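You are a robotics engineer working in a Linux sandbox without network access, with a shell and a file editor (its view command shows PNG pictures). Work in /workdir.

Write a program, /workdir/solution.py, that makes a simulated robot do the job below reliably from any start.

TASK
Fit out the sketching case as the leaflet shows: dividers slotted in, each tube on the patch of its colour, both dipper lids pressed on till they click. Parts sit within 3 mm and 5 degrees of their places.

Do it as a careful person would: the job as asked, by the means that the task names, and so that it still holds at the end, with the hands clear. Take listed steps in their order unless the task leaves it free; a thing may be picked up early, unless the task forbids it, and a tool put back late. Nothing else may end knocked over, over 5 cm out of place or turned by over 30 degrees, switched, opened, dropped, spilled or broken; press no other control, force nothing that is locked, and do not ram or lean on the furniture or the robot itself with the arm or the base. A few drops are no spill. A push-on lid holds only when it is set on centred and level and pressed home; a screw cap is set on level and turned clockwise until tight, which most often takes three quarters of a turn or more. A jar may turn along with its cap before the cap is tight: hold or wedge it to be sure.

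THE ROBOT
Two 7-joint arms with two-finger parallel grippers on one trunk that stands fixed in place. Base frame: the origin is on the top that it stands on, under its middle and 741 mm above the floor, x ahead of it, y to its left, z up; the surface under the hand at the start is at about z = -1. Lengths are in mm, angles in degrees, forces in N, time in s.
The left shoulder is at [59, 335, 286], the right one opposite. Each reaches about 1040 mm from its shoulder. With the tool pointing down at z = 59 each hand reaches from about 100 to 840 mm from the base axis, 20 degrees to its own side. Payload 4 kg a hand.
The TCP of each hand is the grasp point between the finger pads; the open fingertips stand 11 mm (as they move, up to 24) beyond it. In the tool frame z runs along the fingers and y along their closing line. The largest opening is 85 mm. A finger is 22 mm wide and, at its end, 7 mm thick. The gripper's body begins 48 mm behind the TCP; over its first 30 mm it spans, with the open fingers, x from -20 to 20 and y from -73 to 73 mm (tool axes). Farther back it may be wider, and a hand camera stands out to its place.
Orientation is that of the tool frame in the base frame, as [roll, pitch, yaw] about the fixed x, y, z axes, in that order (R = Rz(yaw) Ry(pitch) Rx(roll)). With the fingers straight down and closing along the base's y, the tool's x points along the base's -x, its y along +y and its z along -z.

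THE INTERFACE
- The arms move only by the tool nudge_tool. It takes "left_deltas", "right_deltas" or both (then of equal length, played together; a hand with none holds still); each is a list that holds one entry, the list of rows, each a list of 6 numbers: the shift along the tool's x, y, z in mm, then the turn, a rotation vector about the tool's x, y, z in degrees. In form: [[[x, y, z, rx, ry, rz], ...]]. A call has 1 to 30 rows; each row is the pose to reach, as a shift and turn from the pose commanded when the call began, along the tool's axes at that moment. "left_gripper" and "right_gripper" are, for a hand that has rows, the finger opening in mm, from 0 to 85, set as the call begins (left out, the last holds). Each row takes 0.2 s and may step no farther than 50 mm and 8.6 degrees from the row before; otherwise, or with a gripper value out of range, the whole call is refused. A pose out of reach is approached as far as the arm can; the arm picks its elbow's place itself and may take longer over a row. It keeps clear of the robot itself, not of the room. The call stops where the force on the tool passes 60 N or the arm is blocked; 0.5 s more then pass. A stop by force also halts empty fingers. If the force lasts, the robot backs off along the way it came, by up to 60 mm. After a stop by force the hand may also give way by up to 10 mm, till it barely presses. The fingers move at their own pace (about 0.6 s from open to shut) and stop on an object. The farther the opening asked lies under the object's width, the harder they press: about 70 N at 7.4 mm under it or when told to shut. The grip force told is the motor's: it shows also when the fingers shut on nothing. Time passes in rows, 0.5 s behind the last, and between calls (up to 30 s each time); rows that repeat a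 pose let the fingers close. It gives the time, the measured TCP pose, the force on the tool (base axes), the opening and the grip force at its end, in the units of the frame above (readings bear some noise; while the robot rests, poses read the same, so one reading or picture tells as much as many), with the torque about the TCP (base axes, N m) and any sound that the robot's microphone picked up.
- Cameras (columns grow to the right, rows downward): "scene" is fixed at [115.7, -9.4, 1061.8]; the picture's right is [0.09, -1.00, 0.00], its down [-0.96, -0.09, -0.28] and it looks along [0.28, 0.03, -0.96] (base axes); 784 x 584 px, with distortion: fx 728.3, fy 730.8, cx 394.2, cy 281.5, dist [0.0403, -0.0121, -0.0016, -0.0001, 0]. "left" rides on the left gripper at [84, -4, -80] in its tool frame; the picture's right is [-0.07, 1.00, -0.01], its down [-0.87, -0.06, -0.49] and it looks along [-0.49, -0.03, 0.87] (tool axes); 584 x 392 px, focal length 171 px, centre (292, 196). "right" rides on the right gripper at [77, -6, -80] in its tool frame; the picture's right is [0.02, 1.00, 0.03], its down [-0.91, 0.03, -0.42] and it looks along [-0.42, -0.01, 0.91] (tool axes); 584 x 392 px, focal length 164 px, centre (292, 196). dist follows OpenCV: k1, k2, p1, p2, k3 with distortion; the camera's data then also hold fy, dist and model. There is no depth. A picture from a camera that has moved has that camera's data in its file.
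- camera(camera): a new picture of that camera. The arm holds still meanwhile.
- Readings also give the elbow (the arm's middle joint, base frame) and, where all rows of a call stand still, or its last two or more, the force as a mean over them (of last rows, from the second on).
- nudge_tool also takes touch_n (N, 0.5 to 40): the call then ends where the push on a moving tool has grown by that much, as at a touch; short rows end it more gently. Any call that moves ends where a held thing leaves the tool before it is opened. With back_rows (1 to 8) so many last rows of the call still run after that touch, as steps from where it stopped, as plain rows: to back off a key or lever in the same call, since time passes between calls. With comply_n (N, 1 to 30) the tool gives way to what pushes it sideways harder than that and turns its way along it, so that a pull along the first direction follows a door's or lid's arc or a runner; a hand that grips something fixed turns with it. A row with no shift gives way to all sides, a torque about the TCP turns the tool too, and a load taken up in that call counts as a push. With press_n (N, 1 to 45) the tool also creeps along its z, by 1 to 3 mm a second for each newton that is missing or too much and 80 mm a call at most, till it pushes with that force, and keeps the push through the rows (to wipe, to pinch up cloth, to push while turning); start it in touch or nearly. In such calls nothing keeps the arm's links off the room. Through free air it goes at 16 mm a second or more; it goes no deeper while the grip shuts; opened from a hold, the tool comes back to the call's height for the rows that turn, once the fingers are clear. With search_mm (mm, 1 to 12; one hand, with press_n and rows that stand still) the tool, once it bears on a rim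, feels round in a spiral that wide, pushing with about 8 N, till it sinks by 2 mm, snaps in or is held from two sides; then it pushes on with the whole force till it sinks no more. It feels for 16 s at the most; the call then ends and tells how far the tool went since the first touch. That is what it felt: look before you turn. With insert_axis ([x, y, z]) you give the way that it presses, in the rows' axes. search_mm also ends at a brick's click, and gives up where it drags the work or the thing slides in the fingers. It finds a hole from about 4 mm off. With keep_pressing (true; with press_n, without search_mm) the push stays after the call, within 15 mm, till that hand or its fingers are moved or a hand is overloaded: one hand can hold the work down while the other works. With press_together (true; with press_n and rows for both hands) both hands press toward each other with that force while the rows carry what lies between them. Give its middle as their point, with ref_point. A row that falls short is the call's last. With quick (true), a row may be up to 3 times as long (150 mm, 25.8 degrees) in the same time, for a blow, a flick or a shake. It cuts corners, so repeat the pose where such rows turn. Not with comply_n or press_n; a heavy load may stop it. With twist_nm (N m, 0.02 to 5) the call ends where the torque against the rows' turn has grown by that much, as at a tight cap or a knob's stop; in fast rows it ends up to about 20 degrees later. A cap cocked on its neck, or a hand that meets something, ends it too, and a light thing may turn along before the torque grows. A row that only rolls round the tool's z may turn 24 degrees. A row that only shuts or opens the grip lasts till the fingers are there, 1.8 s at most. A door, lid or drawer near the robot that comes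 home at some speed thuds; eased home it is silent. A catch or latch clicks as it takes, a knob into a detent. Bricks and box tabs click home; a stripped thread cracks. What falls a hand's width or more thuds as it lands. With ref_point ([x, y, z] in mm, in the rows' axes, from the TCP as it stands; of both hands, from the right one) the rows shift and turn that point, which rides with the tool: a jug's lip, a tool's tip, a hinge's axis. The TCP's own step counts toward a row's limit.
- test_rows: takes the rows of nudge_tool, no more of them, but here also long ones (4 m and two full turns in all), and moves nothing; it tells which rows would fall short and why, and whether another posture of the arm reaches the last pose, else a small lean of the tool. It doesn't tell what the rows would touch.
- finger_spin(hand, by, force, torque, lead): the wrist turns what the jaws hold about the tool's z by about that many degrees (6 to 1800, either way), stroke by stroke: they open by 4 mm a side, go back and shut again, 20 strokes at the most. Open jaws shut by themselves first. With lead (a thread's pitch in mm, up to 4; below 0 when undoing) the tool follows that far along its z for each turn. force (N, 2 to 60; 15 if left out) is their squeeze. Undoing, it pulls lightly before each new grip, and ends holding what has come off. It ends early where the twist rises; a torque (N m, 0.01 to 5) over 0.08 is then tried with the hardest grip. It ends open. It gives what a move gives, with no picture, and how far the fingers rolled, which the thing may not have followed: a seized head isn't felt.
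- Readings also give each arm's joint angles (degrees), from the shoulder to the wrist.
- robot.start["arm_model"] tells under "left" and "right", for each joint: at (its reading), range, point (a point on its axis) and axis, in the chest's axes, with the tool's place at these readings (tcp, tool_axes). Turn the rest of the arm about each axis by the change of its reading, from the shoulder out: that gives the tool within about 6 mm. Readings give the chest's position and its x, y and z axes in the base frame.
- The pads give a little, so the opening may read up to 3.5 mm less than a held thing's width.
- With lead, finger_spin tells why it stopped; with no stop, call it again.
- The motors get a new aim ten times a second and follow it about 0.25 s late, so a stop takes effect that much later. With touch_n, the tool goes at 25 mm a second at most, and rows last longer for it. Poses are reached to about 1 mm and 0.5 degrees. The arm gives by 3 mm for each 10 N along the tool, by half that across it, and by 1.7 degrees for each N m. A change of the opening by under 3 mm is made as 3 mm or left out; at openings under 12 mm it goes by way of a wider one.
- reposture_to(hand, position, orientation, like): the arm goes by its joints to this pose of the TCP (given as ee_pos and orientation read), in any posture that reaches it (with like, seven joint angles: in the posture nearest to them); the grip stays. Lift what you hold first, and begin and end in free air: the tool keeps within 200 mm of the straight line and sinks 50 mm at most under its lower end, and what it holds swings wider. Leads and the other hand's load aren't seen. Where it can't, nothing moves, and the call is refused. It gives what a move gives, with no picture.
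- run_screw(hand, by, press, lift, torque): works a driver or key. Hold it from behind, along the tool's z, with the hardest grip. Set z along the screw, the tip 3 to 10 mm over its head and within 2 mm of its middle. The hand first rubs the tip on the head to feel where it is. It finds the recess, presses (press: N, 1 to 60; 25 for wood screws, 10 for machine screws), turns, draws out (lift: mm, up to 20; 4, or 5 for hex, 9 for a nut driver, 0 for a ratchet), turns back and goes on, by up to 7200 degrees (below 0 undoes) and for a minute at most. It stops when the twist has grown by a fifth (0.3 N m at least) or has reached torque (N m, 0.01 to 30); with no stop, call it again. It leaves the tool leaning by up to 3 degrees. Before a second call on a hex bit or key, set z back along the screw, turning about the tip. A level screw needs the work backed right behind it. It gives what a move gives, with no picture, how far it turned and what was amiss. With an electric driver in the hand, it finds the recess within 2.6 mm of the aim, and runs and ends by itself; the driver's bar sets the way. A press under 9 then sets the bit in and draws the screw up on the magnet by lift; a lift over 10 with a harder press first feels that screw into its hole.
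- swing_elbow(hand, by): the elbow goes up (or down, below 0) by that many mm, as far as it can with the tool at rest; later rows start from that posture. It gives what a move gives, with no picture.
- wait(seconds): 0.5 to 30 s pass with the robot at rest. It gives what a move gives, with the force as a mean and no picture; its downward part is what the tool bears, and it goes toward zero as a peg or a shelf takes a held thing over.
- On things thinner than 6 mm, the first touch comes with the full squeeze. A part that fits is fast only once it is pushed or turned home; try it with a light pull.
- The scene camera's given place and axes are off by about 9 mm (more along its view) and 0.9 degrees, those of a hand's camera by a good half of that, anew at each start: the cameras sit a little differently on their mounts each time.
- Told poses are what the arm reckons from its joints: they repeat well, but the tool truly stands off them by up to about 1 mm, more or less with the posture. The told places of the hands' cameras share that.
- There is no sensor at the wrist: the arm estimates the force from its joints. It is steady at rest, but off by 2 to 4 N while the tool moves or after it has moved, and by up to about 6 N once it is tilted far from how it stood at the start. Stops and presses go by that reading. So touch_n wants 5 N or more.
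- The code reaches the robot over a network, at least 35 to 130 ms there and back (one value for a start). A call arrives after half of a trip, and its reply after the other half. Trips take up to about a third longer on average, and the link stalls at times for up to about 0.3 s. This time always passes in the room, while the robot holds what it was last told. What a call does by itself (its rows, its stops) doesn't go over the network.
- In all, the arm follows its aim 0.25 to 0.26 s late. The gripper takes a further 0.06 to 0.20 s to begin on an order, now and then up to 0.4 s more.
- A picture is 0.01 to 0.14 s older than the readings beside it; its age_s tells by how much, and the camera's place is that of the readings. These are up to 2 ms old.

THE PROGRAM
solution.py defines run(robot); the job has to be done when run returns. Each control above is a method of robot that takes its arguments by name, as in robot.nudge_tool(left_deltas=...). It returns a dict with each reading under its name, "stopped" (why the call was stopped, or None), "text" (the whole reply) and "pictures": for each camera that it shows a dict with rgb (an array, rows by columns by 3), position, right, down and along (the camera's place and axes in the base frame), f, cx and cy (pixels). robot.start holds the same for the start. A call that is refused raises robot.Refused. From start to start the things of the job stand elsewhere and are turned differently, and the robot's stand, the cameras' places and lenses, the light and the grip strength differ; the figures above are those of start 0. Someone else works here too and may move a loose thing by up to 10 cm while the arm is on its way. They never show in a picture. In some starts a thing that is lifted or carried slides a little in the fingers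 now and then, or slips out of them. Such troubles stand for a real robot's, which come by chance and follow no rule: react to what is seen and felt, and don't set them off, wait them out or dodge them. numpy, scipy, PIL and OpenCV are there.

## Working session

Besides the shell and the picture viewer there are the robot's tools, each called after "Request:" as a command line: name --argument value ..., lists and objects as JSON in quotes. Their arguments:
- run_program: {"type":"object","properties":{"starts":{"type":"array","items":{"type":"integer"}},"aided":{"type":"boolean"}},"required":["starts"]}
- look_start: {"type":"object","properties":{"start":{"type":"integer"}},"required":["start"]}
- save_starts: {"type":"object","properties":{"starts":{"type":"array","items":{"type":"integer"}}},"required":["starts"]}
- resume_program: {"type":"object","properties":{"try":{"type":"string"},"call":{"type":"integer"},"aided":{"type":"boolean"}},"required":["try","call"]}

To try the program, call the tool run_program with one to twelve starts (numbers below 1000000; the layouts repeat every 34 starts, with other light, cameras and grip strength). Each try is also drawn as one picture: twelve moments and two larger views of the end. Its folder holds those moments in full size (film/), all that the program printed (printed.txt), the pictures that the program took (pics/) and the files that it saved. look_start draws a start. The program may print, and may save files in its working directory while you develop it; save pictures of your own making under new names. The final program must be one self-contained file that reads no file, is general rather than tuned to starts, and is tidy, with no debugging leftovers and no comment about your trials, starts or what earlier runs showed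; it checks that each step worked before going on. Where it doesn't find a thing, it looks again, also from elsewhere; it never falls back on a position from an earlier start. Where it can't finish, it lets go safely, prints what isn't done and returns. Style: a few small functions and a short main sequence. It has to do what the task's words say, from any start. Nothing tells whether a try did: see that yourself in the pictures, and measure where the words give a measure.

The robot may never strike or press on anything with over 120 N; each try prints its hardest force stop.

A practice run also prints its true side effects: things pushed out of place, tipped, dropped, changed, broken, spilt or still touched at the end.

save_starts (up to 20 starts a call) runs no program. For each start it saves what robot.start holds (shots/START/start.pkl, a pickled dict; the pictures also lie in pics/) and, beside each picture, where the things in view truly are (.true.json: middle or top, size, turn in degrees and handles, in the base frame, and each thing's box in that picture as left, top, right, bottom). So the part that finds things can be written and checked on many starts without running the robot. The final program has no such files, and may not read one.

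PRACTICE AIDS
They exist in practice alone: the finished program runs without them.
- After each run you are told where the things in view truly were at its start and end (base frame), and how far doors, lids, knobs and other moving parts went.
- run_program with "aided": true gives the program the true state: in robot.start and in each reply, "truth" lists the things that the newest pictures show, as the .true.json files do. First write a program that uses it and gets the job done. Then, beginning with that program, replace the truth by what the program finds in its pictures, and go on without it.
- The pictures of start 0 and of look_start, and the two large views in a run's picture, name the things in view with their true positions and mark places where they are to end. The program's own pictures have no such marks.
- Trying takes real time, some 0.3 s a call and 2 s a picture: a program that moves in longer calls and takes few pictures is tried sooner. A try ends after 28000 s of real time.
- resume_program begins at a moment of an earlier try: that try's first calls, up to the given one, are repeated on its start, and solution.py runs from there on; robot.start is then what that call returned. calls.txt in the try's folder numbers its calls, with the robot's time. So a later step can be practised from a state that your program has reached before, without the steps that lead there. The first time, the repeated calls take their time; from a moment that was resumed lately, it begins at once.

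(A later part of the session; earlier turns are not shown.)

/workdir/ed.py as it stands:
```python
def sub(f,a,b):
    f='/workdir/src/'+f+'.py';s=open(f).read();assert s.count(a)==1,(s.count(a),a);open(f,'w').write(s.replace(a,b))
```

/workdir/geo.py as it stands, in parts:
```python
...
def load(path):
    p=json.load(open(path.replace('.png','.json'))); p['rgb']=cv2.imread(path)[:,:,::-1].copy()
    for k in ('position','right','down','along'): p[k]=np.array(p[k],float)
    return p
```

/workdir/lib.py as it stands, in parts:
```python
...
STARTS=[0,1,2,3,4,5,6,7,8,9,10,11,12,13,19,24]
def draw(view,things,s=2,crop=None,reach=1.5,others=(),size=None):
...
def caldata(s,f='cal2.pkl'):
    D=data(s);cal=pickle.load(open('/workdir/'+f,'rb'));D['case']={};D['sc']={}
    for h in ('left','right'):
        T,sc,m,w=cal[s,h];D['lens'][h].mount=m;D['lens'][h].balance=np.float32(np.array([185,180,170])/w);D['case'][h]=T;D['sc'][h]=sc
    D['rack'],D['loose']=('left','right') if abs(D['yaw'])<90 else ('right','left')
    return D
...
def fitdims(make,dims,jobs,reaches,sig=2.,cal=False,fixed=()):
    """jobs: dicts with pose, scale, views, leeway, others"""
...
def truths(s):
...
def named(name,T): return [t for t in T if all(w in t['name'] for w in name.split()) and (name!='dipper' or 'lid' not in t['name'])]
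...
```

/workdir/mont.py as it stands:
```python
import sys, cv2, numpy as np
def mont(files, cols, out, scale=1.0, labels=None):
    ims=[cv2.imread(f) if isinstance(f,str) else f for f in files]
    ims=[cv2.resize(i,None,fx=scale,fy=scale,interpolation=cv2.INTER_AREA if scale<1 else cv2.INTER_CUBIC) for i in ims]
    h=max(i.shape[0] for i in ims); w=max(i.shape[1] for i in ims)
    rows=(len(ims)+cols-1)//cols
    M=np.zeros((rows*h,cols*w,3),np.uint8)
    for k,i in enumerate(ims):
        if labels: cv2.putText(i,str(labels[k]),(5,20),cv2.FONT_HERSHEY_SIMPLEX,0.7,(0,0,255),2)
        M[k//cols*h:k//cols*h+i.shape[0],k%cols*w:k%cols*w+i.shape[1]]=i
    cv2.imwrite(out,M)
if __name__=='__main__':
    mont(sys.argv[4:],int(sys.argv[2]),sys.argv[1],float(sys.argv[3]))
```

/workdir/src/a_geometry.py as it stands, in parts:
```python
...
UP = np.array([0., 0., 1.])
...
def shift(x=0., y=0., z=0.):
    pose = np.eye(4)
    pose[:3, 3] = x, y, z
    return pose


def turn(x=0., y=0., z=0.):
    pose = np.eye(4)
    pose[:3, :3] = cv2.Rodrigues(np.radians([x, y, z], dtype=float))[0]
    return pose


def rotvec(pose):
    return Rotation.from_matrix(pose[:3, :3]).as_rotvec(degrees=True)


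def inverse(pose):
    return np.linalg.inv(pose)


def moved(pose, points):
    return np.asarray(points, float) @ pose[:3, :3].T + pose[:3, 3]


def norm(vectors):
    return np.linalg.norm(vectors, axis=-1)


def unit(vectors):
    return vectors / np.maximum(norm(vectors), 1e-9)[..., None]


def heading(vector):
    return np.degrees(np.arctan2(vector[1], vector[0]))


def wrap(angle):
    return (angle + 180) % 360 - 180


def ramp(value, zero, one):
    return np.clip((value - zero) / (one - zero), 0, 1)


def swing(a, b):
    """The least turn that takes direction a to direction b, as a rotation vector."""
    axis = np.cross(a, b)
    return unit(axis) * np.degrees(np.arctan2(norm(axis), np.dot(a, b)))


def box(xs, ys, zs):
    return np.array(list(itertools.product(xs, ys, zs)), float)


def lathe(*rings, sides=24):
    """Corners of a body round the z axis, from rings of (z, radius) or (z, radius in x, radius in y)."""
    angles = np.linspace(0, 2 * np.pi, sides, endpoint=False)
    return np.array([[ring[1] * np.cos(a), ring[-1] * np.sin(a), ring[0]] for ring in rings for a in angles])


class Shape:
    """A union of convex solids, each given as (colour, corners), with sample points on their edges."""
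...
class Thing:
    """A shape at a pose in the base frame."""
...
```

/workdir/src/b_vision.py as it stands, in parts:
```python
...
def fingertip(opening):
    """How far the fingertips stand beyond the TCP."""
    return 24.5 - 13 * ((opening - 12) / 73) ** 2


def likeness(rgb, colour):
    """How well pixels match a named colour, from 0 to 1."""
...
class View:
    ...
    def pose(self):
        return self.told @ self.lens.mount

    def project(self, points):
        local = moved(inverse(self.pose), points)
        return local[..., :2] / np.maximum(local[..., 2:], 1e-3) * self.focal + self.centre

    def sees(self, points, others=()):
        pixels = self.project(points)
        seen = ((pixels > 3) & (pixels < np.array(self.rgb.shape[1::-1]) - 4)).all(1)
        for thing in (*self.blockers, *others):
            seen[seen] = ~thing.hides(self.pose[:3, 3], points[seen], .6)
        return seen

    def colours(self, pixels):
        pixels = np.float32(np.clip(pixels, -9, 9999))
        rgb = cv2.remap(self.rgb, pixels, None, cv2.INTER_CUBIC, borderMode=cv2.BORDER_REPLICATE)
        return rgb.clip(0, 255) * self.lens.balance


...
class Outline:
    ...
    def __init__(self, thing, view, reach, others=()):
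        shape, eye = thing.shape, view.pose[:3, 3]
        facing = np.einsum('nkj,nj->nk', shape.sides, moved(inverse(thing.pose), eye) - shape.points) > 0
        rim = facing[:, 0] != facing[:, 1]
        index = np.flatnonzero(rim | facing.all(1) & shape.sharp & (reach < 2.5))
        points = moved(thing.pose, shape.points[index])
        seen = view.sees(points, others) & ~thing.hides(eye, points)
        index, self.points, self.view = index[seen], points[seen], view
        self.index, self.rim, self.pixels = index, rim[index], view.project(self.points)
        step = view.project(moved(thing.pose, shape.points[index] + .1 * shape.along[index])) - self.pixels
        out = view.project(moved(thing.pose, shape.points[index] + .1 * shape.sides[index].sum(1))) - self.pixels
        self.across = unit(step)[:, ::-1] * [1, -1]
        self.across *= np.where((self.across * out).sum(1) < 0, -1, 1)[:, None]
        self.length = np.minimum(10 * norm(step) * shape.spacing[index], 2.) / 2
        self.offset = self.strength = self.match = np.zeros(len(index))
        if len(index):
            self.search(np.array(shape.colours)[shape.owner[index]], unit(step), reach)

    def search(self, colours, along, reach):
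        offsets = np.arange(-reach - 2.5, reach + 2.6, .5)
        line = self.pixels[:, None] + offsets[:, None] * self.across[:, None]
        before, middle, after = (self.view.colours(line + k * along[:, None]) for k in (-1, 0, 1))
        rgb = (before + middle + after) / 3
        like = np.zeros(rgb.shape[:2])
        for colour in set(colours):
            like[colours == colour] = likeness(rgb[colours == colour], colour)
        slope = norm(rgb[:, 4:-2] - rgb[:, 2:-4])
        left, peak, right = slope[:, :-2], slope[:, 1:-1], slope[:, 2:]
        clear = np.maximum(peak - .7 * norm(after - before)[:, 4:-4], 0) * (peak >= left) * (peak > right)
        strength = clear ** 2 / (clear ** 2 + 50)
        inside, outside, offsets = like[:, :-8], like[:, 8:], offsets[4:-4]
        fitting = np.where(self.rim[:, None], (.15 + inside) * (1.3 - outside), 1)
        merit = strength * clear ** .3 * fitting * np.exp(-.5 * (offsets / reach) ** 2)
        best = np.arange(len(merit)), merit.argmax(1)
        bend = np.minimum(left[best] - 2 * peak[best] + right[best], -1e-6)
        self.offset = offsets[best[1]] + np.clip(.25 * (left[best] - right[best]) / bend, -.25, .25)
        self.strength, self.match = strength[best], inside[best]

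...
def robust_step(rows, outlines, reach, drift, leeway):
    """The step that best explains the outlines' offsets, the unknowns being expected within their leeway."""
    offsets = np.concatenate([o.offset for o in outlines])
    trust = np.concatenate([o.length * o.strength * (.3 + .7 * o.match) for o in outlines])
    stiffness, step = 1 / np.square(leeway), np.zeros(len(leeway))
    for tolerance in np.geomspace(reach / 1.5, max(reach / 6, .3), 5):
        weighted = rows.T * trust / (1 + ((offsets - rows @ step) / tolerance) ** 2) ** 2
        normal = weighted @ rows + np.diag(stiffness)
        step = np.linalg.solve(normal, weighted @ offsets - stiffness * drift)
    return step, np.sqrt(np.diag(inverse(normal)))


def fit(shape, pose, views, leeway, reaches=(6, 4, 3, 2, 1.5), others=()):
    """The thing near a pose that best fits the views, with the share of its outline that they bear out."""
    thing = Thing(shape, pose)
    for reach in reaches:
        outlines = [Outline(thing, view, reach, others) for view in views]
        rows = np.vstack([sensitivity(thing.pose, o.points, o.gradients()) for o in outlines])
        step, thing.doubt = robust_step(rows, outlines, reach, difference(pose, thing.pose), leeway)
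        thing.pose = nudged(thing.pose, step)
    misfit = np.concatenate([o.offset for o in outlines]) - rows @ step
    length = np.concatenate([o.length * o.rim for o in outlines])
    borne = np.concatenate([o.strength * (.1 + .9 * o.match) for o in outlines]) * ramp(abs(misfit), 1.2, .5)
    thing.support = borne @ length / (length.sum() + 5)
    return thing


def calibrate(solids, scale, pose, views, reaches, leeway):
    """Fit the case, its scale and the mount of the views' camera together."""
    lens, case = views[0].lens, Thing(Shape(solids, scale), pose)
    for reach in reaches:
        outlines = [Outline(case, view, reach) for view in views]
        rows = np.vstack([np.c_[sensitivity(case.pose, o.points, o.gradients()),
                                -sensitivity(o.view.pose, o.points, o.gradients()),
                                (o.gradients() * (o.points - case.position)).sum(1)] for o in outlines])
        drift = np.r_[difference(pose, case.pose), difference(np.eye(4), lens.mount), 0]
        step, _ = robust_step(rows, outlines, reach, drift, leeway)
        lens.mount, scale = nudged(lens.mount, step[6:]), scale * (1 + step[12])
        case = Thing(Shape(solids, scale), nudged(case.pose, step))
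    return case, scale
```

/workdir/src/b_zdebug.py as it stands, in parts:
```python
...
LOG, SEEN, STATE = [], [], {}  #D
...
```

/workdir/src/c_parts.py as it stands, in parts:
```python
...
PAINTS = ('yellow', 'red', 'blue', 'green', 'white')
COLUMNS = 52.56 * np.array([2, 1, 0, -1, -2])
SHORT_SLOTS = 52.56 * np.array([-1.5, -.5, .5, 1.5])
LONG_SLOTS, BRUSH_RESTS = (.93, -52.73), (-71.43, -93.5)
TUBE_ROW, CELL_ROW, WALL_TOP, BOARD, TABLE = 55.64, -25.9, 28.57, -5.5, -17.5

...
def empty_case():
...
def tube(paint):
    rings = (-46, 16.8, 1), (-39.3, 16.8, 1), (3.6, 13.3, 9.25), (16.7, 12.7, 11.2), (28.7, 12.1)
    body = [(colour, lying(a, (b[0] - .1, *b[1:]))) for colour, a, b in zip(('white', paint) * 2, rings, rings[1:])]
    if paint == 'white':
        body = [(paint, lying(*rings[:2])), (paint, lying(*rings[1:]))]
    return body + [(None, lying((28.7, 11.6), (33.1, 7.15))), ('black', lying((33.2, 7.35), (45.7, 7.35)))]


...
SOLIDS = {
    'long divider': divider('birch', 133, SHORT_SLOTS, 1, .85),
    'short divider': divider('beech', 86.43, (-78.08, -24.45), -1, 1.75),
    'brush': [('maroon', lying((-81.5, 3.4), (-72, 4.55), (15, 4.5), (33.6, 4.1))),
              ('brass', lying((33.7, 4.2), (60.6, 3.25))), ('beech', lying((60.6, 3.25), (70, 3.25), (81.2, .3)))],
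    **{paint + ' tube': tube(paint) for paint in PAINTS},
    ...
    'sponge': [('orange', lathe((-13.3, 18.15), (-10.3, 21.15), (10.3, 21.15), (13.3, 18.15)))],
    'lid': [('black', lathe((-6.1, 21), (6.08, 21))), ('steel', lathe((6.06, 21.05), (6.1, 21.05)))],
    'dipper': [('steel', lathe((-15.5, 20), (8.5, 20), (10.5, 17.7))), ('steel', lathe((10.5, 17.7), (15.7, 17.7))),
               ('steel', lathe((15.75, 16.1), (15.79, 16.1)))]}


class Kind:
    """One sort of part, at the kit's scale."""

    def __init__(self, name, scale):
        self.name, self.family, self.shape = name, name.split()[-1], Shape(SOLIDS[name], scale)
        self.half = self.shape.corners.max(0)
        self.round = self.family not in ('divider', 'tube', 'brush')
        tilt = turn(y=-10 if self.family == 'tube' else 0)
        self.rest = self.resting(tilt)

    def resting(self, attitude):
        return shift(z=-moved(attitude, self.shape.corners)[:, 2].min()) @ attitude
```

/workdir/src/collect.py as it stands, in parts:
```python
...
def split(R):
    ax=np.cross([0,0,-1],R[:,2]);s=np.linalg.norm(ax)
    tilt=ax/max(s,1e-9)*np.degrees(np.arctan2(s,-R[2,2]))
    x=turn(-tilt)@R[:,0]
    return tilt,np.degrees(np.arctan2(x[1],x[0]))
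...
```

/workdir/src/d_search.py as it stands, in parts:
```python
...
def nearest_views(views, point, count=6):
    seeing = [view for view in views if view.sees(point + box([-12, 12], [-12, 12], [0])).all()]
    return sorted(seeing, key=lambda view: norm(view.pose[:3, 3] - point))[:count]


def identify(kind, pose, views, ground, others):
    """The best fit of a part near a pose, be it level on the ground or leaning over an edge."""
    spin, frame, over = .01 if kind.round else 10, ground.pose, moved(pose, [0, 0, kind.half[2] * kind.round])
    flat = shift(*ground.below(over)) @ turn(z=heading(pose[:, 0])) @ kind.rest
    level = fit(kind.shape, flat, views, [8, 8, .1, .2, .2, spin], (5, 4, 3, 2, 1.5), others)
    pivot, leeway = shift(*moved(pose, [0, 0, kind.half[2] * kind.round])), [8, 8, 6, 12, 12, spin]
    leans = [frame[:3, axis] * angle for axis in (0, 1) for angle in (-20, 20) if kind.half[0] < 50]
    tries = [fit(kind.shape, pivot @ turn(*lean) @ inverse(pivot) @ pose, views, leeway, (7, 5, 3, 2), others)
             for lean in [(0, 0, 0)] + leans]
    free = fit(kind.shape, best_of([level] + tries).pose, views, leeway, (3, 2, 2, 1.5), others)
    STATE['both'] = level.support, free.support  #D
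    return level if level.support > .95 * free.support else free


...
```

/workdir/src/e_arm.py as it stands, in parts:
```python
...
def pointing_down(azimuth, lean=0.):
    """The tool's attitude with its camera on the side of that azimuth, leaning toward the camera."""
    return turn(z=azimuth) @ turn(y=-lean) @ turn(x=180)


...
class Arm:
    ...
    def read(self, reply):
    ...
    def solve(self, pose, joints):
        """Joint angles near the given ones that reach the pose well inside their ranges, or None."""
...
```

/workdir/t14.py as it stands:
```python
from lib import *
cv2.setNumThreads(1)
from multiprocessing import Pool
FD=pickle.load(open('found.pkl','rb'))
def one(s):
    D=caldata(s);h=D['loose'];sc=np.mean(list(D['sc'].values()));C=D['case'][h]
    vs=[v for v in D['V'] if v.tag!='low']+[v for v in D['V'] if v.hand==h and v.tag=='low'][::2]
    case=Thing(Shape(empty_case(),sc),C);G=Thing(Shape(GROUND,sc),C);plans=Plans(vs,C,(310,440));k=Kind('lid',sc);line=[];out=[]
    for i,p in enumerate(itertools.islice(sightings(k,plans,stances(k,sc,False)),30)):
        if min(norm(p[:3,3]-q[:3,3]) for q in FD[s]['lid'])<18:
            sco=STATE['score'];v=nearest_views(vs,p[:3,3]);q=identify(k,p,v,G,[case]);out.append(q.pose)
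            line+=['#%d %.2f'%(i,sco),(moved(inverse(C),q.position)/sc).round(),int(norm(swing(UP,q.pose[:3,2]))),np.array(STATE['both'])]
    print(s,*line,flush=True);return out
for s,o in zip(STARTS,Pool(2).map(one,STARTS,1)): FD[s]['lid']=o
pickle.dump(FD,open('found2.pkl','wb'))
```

```bash
cd /workdir && cat > t15.py <<'E'
from lib import *
FD=pickle.load(open('found2.pkl','rb'));J=[]
for s in STARTS:
    D=caldata(s);sc=np.mean(list(D['sc'].values()));h=D['loose'];C=D['case'][h];case=Thing(Shape(empty_case(),sc),C)
    for P in FD[s]['lid']:
        l=moved(inverse(C),P[:3,3])
        if norm(swing(UP,P[:3,2]))<4 and abs(l[2])<2:
            J.append(dict(pose=C@shift(*l[:2],0),scale=sc,views=nearest_views([v for v in D['V'] if v.hand==h],P[:3,3],8),leeway=[2,2,.01,.01,.01,.01],others=[case],C=C))
for r0 in (21,19.5):
  d=fitdims(lambda r,rt,h,zb,hc:[('black',lathe((zb,r),(hc,r),(h,rt-.1))),('steel',lathe((h-.02,rt),(h+.04,rt)))],dict(r=21.2,rt=r0,h=6.5,zb=-5.5,hc=5.5),J,(2,2,1.5,1.5,1.5,1.5))
mont([draw(v,[j['thing']],4,36,others=j['others']) for j in J[:6:2] for v in j['views'][:5]],5,'v/a.png')
E
python3 t15.py
```

```text
r=21.10(0.05) rt=20.90(0.07) h=6.07(0.17) zb=-6.19(0.21) hc=5.72(0.24)
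r=21.10(0.04) rt=20.68(0.07) h=6.14(0.17) zb=-6.15(0.16) hc=5.68(0.23)
```

View /workdir/v/a.png

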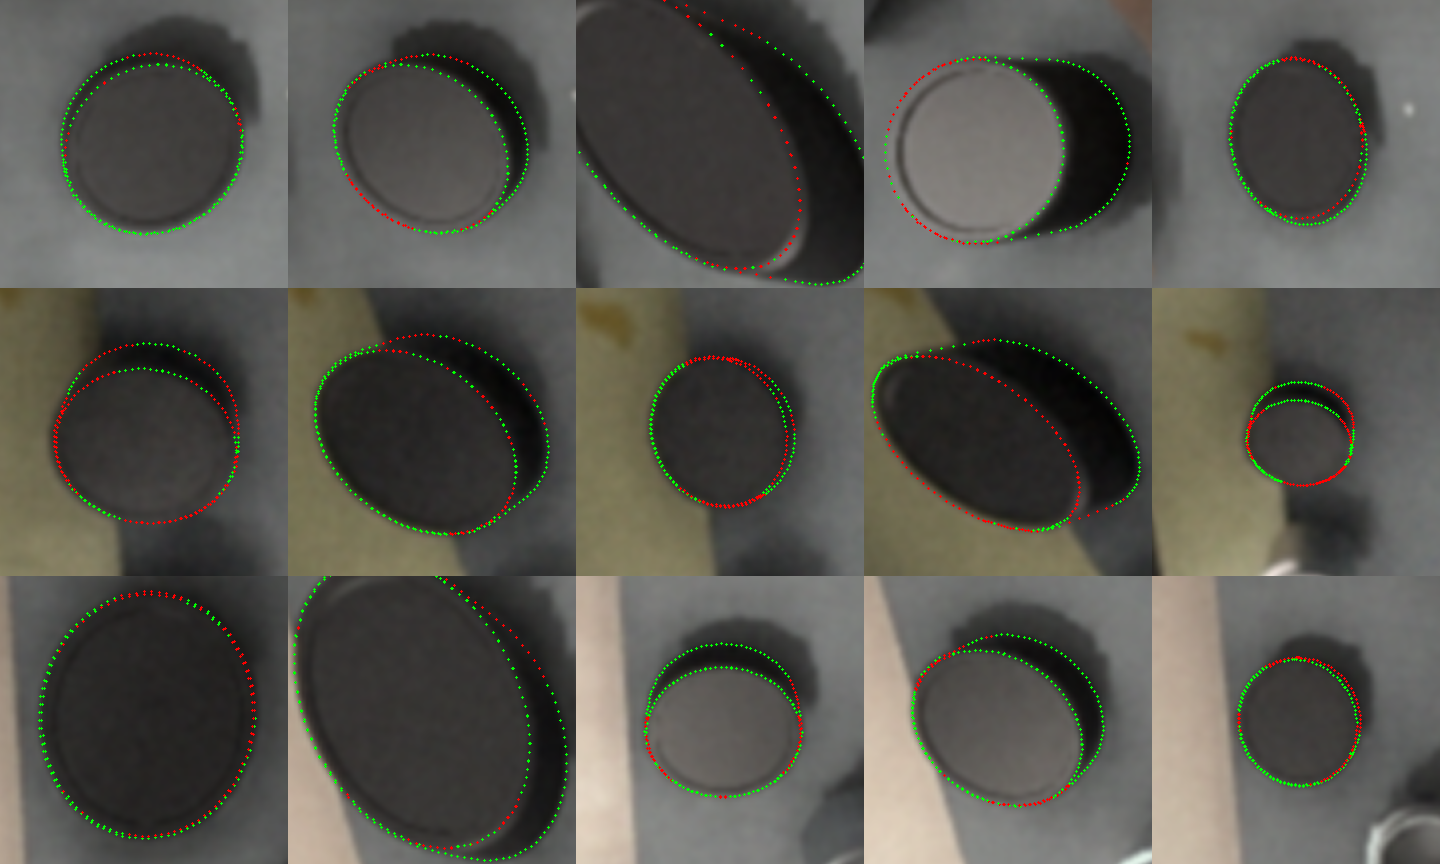

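```bash
cd /workdir && cat > t15.py <<'E'
from lib import *
FD=pickle.load(open('found2.pkl','rb'))
M={'soap':(lambda r,h,c,hc,zb,zc:[('pink',lathe((zb,r-c),(zc,r),(hc,r),(h,r-c)))],dict(r=21,h=19,c=2.5,hc=16.5,zb=-6.2,zc=-3.7)),
'sponge':(lambda r,h,c,hc,zb,zc:[('orange',lathe((zb,r-c),(zc,r),(hc,r),(h,r-c)))],dict(r=21,h=21.3,c=3,hc=18.3,zb=-6.2,zc=-3.2)),
'tape':(lambda r,h,ri,zb:[('teal',lathe((zb,r),(h,r))),('walnut',lathe((h+.05,ri),(h+.09,ri)))],dict(r=21,h=16.8,ri=12.5,zb=-6)),
'dipper':(lambda r,zb,h1,h2,rn,h,ri:[('steel',lathe((zb,r),(h1,r),(h2,rn))),('steel',lathe((h2,rn),(h,rn))),('steel',lathe((h+.05,ri),(h+.09,ri)))],dict(r=20,zb=-6,h1=18.5,h2=20.5,rn=17.7,h=25.7,ri=16.1))}
J={k:[] for k in M};low=[]
for s in STARTS:
    D=caldata(s);sc=np.mean(list(D['sc'].values()));h=D['loose'];C=D['case'][h];C=shift(*C[:3,3])@turn(z=heading(C[:,0]));case=Thing(Shape(empty_case(),sc),C)
    for k in M:
      for P in FD[s][k]:
        l=moved(inverse(C),P[:3,3])
        if norm(swing(UP,P[:3,2]))<4:
            if l[2]>2: J[k].append(dict(pose=C@shift(*l[:2],0),scale=sc,views=nearest_views([v for v in D['V'] if v.hand==h],P[:3,3],8),leeway=[2,2,.01,.01,.01,.01],others=[case],C=C))
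            else: low.append((k,round(l[2]/sc+Kind(k,1).half[2],1)))
print(low)
for k in M: fitdims(*M[k],J[k],(2,2,1.5,1.5,1.5,1.5))
E
python3 t15.py
```

```text
[('dipper', np.float64(14.0)), ('soap', np.float64(7.2))]
r=21.22(0.04) h=18.97(0.39) c=2.46(0.23) hc=16.23(0.23) zb=-5.14(0.27) zc=-2.84(0.20)
r=21.13(0.04) h=21.11(0.28) c=2.64(0.14) hc=18.35(0.15) zb=-5.31(0.20) zc=-2.70(0.12)
r=20.94(0.03) h=16.98(0.11) ri=12.65(0.06) zb=-5.24(0.20)
r=20.21(0.04) zb=-4.40(0.14) h1=19.09(0.14) h2=20.50(0.00) rn=17.58(0.06) h=25.84(0.08) ri=16.06(0.06)
```

```bash
cd /workdir && python3 - <<'E'
from ed import sub
sub('c_parts',"[('black', lathe((-6.1, 21), (6.08, 21))), ('steel', lathe((6.06, 21.05), (6.1, 21.05)))]","[('black', lathe((-5.9, 21.2), (5.88, 20.95))), ('steel', lathe((5.86, 21), (5.9, 21)))]")
sub('c_parts',"""lathe((-15.5, 20), (8.5, 20), (10.5, 17.7))), ('steel', lathe((10.5, 17.7), (15.7, 17.7))),
               ('steel', lathe((15.75, 16.1), (15.79, 16.1)))]}""","""lathe((-15.6, 20), (8.9, 20.2), (10.4, 17.6))), ('steel', lathe((10.4, 17.6), (15.6, 17.6))),
               ('steel', lathe((15.65, 16.1), (15.69, 16.1)))]}""")
sub('c_parts',"-5.5, -17.5","-5.5, -17.3")
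s=open('src/d_search.py').read()
s=s[:s.index('def identify')]+'''def settled(kind, pose, ground):
    """The pose in which a part would rest there, be it level or leaning over the board's edge."""
    pose, (low, high) = inverse(ground.pose) @ pose, ground.shape.hulls[0].points[[0, -1]]
    options = []
    for lean in itertools.product(range(-36, 37, 3), repeat=2):
        leaning = shift(*pose[:2, 3]) @ turn(*lean) @ turn(z=heading(pose[:, 0])) @ turn(*rotvec(kind.rest))
        points = moved(leaning, kind.shape.points)
        on_board = ((points > low) & (points < high))[:, :2].all(1)
        options.append(shift(z=(np.where(on_board, high[2], low[2]) - points[:, 2]).max()) @ leaning)
    return ground.pose @ min(options, key=lambda option: option[2, 3])


def best_of(things):
    return max(things, key=lambda thing: thing.support)


def identify(kind, pose, views, ground, others):
    """The best fit of a part near a pose; one that rests on the ground is preferred."""
    spin = .01 if kind.round else 10
    resting = [fit(kind.shape, settled(kind, start, ground), views, [8, 8, .3, .5, .5, spin], (4, 3, 2), others)
               for start in [pose] + [shift(*step) @ pose for step in box([-3.5, 3.5], [-3.5, 3.5], [0])]]
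    resting = fit(kind.shape, settled(kind, best_of(resting).pose, ground), views, [8, 8, .3, .5, .5, spin], (3, 2, 1.5), others)
    free = best_of(fit(kind.shape, start, views, [8, 8, 6, 12, 12, spin], reaches, others)
                   for start, reaches in ((pose, (7, 5, 4, 3, 2, 1.5)), (resting.pose, (4, 3, 2, 1.5))))
    STATE['both'] = resting.support, free.support  #D
    return resting if resting.support > .9 * free.support else free


'''
open('src/d_search.py','w').write(s)
E
python3 t14.py
```

```text
0 #0 1.56 [-205. -188.   -3.] 23 [0.64 0.65] #1 1.35 [ -56. -205.   -0.] 0 [0.71 0.74]
1 #0 1.39 [-221.  -58.  -12.] 0 [0.53 0.54] #1 1.34 [ -86. -237.    0.] 0 [0.72 0.75]
2 #0 1.35 [ -65. -204.   -1.] 3 [0.48 0.57] #1 1.35 [-185. -192.    0.] 0 [0.51 0.56]
3 #0 1.38 [-168. -193.    0.] 0 [0.69 0.7 ] #1 1.31 [ -64. -200.    0.] 0 [0.69 0.71]
4 #0 1.25 [ -87. -186.    1.] 0 [0.69 0.7 ] #1 1.23 [-160. -356.    0.] 0 [0.86 0.86]
5 #0 1.40 [-176.    5.    0.] 0 [0.7 0.7] #1 1.36 [153. -95.   0.] 0 [0.57 0.62]
6 #0 1.47 [-196.  -80.   -1.] 0 [0.43 0.67] #2 1.33 [ -22. -191.   -0.] 0 [0.61 0.68]
7 #0 1.32 [-175.  -70.    0.] 0 [0.56 0.55] #1 1.30 [-175. -188.    0.] 0 [0.57 0.62]
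8 #0 1.41 [-219. -126.  -12.] 0 [0.62 0.63] #1 1.36 [ -43. -235.    1.] 0 [0.75 0.75]
9 #0 1.58 [-219. -256.  -11.] 5 [0.4  0.46] #1 1.50 [-204.  -87.   -3.] 24 [0.62 0.63]
10 #0 1.48 [-210. -160.   -4.] 17 [0.7  0.69] #1 1.22 [ -72. -193.    0.] 0 [0.62 0.67]
11 #0 1.38 [-186. -212.    0.] 0 [0.66 0.67] #1 1.15 [-138. -181.    0.] 0 [0.56 0.57]
12 #0 1.48 [-188.  -99.    0.] 0 [0.71 0.72] #1 1.24 [-109. -354.    0.] 0 [0.75 0.77]
13 #0 1.52 [-200. -113.   -1.] 27 [0.7  0.71] #1 1.37 [ -32. -201.    0.] 0 [0.76 0.78]
19 #0 1.46 [-171.  -57.    0.] 0 [0.76 0.77] #2 1.30 [-182. -264.    1.] 0 [0.76 0.77]
24 #0 1.54 [ 179. -269.   -4.] 20 [0.56 0.6 ] #1 1.35 [-163. -151.    0.] 0 [0.59 0.63]
```

```bash
cd /workdir && python3 - <<'E'
from ed import sub
s=open('src/c_parts.py').read()
s=s[:s.index('class Kind')]+'''GRIPS = {  # width between the pads, squeeze below that width, height of the fingertips, places along the part
    'long divider': (3.8, 9, -3, (0, -52, 52)), 'short divider': (3.8, 9, -3, (6, 25, -4)),
    'brush': (9, 4, -4, (0, 15, -15, 30)), 'tube': (26.1, 3.5, -5, (20, 14, 27)), 'dipper': (40.4, 3.5, 3.4, (0,)),
    'lid': (42.2, 3.5, -3.4, (0,)), 'soap': (42.2, 3.5, 4.2, (0,)), 'tape': (41.9, 3.5, 5.6, (0,)),
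    'sponge': (42.3, 4.5, 4.3, (0,))}


class Kind(Shape):
    """One sort of part at the kit's scale: how it rests, which turns leave it the same, how it can be held."""

    def __init__(self, name, scale):
        super().__init__(SOLIDS[name], scale)
        self.name, self.family, self.half = name, name.split()[-1], self.corners.max(0)
        self.round = self.family not in ('divider', 'tube', 'brush')
        slope = turn(y=-10 if self.family == 'tube' else 0)
        self.rest = self.resting(slope)
        spins = range(0, 360, 15 if self.round else 180 if name == 'long divider' else 360)
        rolls = range(0, 360, 15 if name == 'brush' else 360 if self.family in ('divider', 'dipper', 'lid') else 180)
        self.symmetries = [turn(z=spin) @ turn(x=roll) for spin in spins for roll in rolls]
        width, self.squeeze, height, places = GRIPS.get(name) or GRIPS[self.family]
        self.width = width * scale
        leans = (0, -5, 5, -10, 10, -14, 14, -18, 18) if self.family == 'divider' else (0,)
        self.grasps = [(2 * rank + abs(pitch) / 4 + abs(lean) / 2, lean,
                        shift(along * scale, 0, height * scale + 11 * abs(np.sin(np.radians(pitch))) * self.round)
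                        @ inverse(slope) @ turn(x=lean) @ pointing_down(azimuth, pitch) @ shift(z=-fingertip(self.width)))
                       for rank, along in enumerate(places) for azimuth in (0, 180)[:2 - self.round]
                       for pitch in (0, -15, 15, -30, 30) for lean in leans]

    def resting(self, attitude):
        return shift(z=-moved(attitude, self.corners)[:, 2].min()) @ attitude


class Seat:
    """Where a part belongs in the case's frame, and where it was found once it had been put there."""

    def __init__(self, kind, pose):
        self.kind, self.pose, self.found = kind, pose, None


def leaflet(scale):
    """The seats in the order of the leaflet's steps."""
    kinds = {name: Kind(name, scale) for name in SOLIDS}

    def seat(name, x, y, z=0., yaw=0.):
        return Seat(kinds[name], shift(x * scale, y * scale, z * scale) @ turn(z=yaw) @ kinds[name].rest)
    return ([seat('long divider', x, 0, yaw=90) for x in LONG_SLOTS]
            + [seat('short divider', 25.36, y) for y in SHORT_SLOTS]
            + [seat(paint + ' tube', TUBE_ROW, y) for paint, y in zip(PAINTS, COLUMNS)][::-1]
            + [seat('dipper', CELL_ROW, y) for y in COLUMNS[:2]]
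            + [seat('lid', CELL_ROW, y, 21) for y in COLUMNS[:2]]
            + [seat(name, CELL_ROW, y) for name, y in zip(('soap', 'tape', 'sponge'), COLUMNS[::-1])]
            + [seat('brush', x, 0, 14.7, -90) for x in BRUSH_RESTS])


'''
s=s.replace("""(15.69, 16.1)))]}


GRIPS""","""(15.69, 16.1)))]}
GRIPS""")
open('src/c_parts.py','w').write(s)
sub('c_parts',"    return body + [(None,","    return body[::-1] + [(None,")
sub('b_vision',"""    thing.support = borne @ length / (length.sum() + 5)""","""    main = length * np.concatenate([o.colours == shape.colours[0] for o in outlines])
    coloured = np.concatenate([o.match for o in outlines]) @ main / (main.sum() + .1)
    thing.support = borne @ length / (length.sum() + 5) * ramp(coloured, 0, .4)""")
sub('b_vision',"""        if len(index):
            self.search(np.array(shape.colours)[shape.owner[index]], unit(step), reach)

    def search(self, colours, along, reach):""","""        self.colours = np.array(shape.colours)[shape.owner[index]]
        if len(index):
            self.search(unit(step), reach)

    def search(self, along, reach):""")
sub('b_vision',"""set(colours):
            like[colours == colour] = likeness(rgb[colours == colour], colour)""","""set(self.colours):
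            like[self.colours == colour] = likeness(rgb[self.colours == colour], colour)""")
sub('b_vision',"""        normal = weighted @ rows + np.diag(stiffness)
        step = np.linalg.solve(normal, weighted @ offsets - stiffness * drift)
    return step, np.sqrt(np.diag(inverse(normal)))""","""        step = np.linalg.solve(weighted @ rows + np.diag(stiffness), weighted @ offsets - stiffness * drift)
    return step""")
sub('b_vision',"step, thing.doubt = ","step = ");sub('b_vision',"step, _ = ","step = ")
s=open('src/d_search.py').read().replace('kind.shape','kind')
s=s[:s.index('def settled')]+'''def settled(kind, pose, ground):
    """The pose in which a part would rest there, be it level or leaning over the board's edge."""
    pose, (low, high) = inverse(ground.pose) @ pose, ground.shape.hulls[0].points[[0, -1]]
    for step in (4, .5):
        leans = Rotation.from_rotvec(step * box(range(-8, 9), range(-8, 9), [0]), degrees=True).as_matrix()
        points = kind.points @ (leans @ pose[:3, :3]).transpose(0, 2, 1) + pose[:3, 3]
        on_board = ((points > low) & (points < high))[..., :2].all(2)
        rises = (np.where(on_board, high[2], low[2]) - points[..., 2]).max(1)
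        pose[:3, :3] = leans[rises.argmin()] @ pose[:3, :3]
        pose[2, 3] += rises.min()
    return ground.pose @ pose


def best_of(things):
    return max(things, key=lambda thing: thing.support)


def identify(kind, pose, views, ground, others):
    """The best fit of a part near a pose; one that rests on the ground is preferred."""
    def resting_near(start):
        return fit(kind, settled(kind, start, ground), views, [8, 8, .3, .5, .5, spin], (4, 3, 2, 1.5), others)

    def free_near(start, reaches):
        return fit(kind, start, views, [8, 8, 6, 12, 12, spin], reaches, others)
    spin, pivot = .01 if kind.round else 10, shift(*moved(pose, [0, 0, kind.half[2] * kind.round]))
    steps = [(0, 0, 0), *box([-3.5, 3.5], [-3.5, 3.5], [0])]
    leans = [(0, 0, 0), *np.r_[ground.pose[:3, :2].T, -ground.pose[:3, :2].T] * min(20, 900 / kind.half[0])]
    resting = resting_near(best_of(resting_near(shift(*step) @ pose) for step in steps).pose)
    leaning = [free_near(pivot @ turn(*lean) @ inverse(pivot) @ pose, (7, 5, 3, 2)) for lean in leans]
    free = free_near(best_of([resting] + leaning).pose, (3, 2, 2, 1.5))
    STATE['both'] = resting.support, free.support  #D
    return resting if resting.support > .9 * free.support else free


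'''
open('src/d_search.py','w').write(s)
E
cat > t15.py <<'E'
from lib import *
FD=pickle.load(open('found2.pkl','rb'))
def contrast(P,k,views,sc):
    tot=[]
    for v in views:
        eye=moved(inverse(P),v.pose[:3,3])
        for x in (-78.08,-24.45):
            sp=moved(P,sc*box([x,x-5.5,x+5.5],[1.9*np.sign(eye[1])],[-4]))
            if v.sees(sp).all():
                c=v.colours(v.project(sp)[None])[0];tot.append(norm(c[1:]-c[0]).min())
    return np.mean(tot)
for s in STARTS:
    D=caldata(s);sc=np.mean(list(D['sc'].values()));k=Kind('short divider',sc);line=[];T=named('short divider',truths(s))
    for P in FD[s]['short divider']:
        t=min(T,key=lambda t:norm(t['centre']-P[:3,3]))
        if abs(wrap(t['yaw']-heading(P[:,0])))>90: P=P@turn(z=180)
        v=nearest_views(D['V'],P[:3,3]);F=[fit(k,P@turn(z=a),v,[3]*6,(2,1.5)) for a in (0,180)]
        line.append('%+.3f (%d/%d) %.1f'%(F[0].support-F[1].support,*[contrast(f.pose,k,v,sc) for f in F],norm((t['centre']-P[:3,3])[:2])))
    print(s,*line,sep='   ')
E
python3 t15.py
```

```text
0   +0.108 (47/5) 0.6   +0.077 (46/4) 0.9   +0.108 (54/6) 0.6   +0.080 (47/3) 0.5
1   +0.073 (36/4) 1.0   +0.065 (26/6) 1.0   +0.069 (37/4) 1.4   +0.025 (27/3) 0.7
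2   +0.081 (40/3) 0.3   +0.110 (44/2) 0.9   +0.105 (44/2) 1.3   +0.060 (39/2) 0.4
3   +0.104 (47/4) 0.2   +0.112 (42/5) 0.5   +0.110 (52/5) 1.1   +0.054 (47/9) 0.8
4   +0.067 (35/5) 2.1   +0.099 (46/4) 1.2   +0.061 (33/5) 1.7   +0.102 (44/5) 2.2
5   +0.087 (41/2) 0.7   +0.088 (34/3) 0.1   +0.073 (31/3) 0.4   +0.030 (28/3) 0.6
6   +0.056 (34/3) 0.4   +0.083 (35/7) 0.8   +0.087 (55/3) 1.4   +0.050 (23/2) 0.3
7   +0.094 (42/2) 0.3   +0.075 (32/4) 0.5   +0.049 (31/4) 0.5   +0.095 (48/5) 0.9
8   +0.087 (39/3) 0.5   +0.049 (32/3) 0.1   +0.071 (23/4) 1.5   +0.105 (32/5) 1.8
9   +0.113 (42/4) 1.5   +0.094 (42/5) 1.1   +0.035 (26/3) 0.5   +0.031 (23/4) 0.2
10   +0.066 (14/3) 1.5   +0.054 (25/5) 1.7   +0.032 (17/5) 0.8   +0.039 (18/4) 0.4
11   +0.079 (29/3) 0.9   +0.066 (34/5) 0.9   +0.068 (38/5) 1.2   +0.084 (39/4) 0.9
12   +0.103 (37/3) 0.4   +0.078 (28/4) 0.4   +0.063 (32/6) 0.6   +0.092 (38/3) 1.2
13   +0.112 (33/4) 1.1   +0.116 (48/4) 1.3   +0.084 (31/4) 0.7   +0.078 (50/3) 1.3
19   +0.097 (33/3) 1.1   +0.064 (27/4) 0.6   +0.065 (38/3) 0.7   +0.072 (35/4) 0.9
24   +0.064 (24/3) 0.9   +0.020 (17/3) 0.4   +0.031 (19/3) 0.6   +0.084 (35/2) 0.4
```

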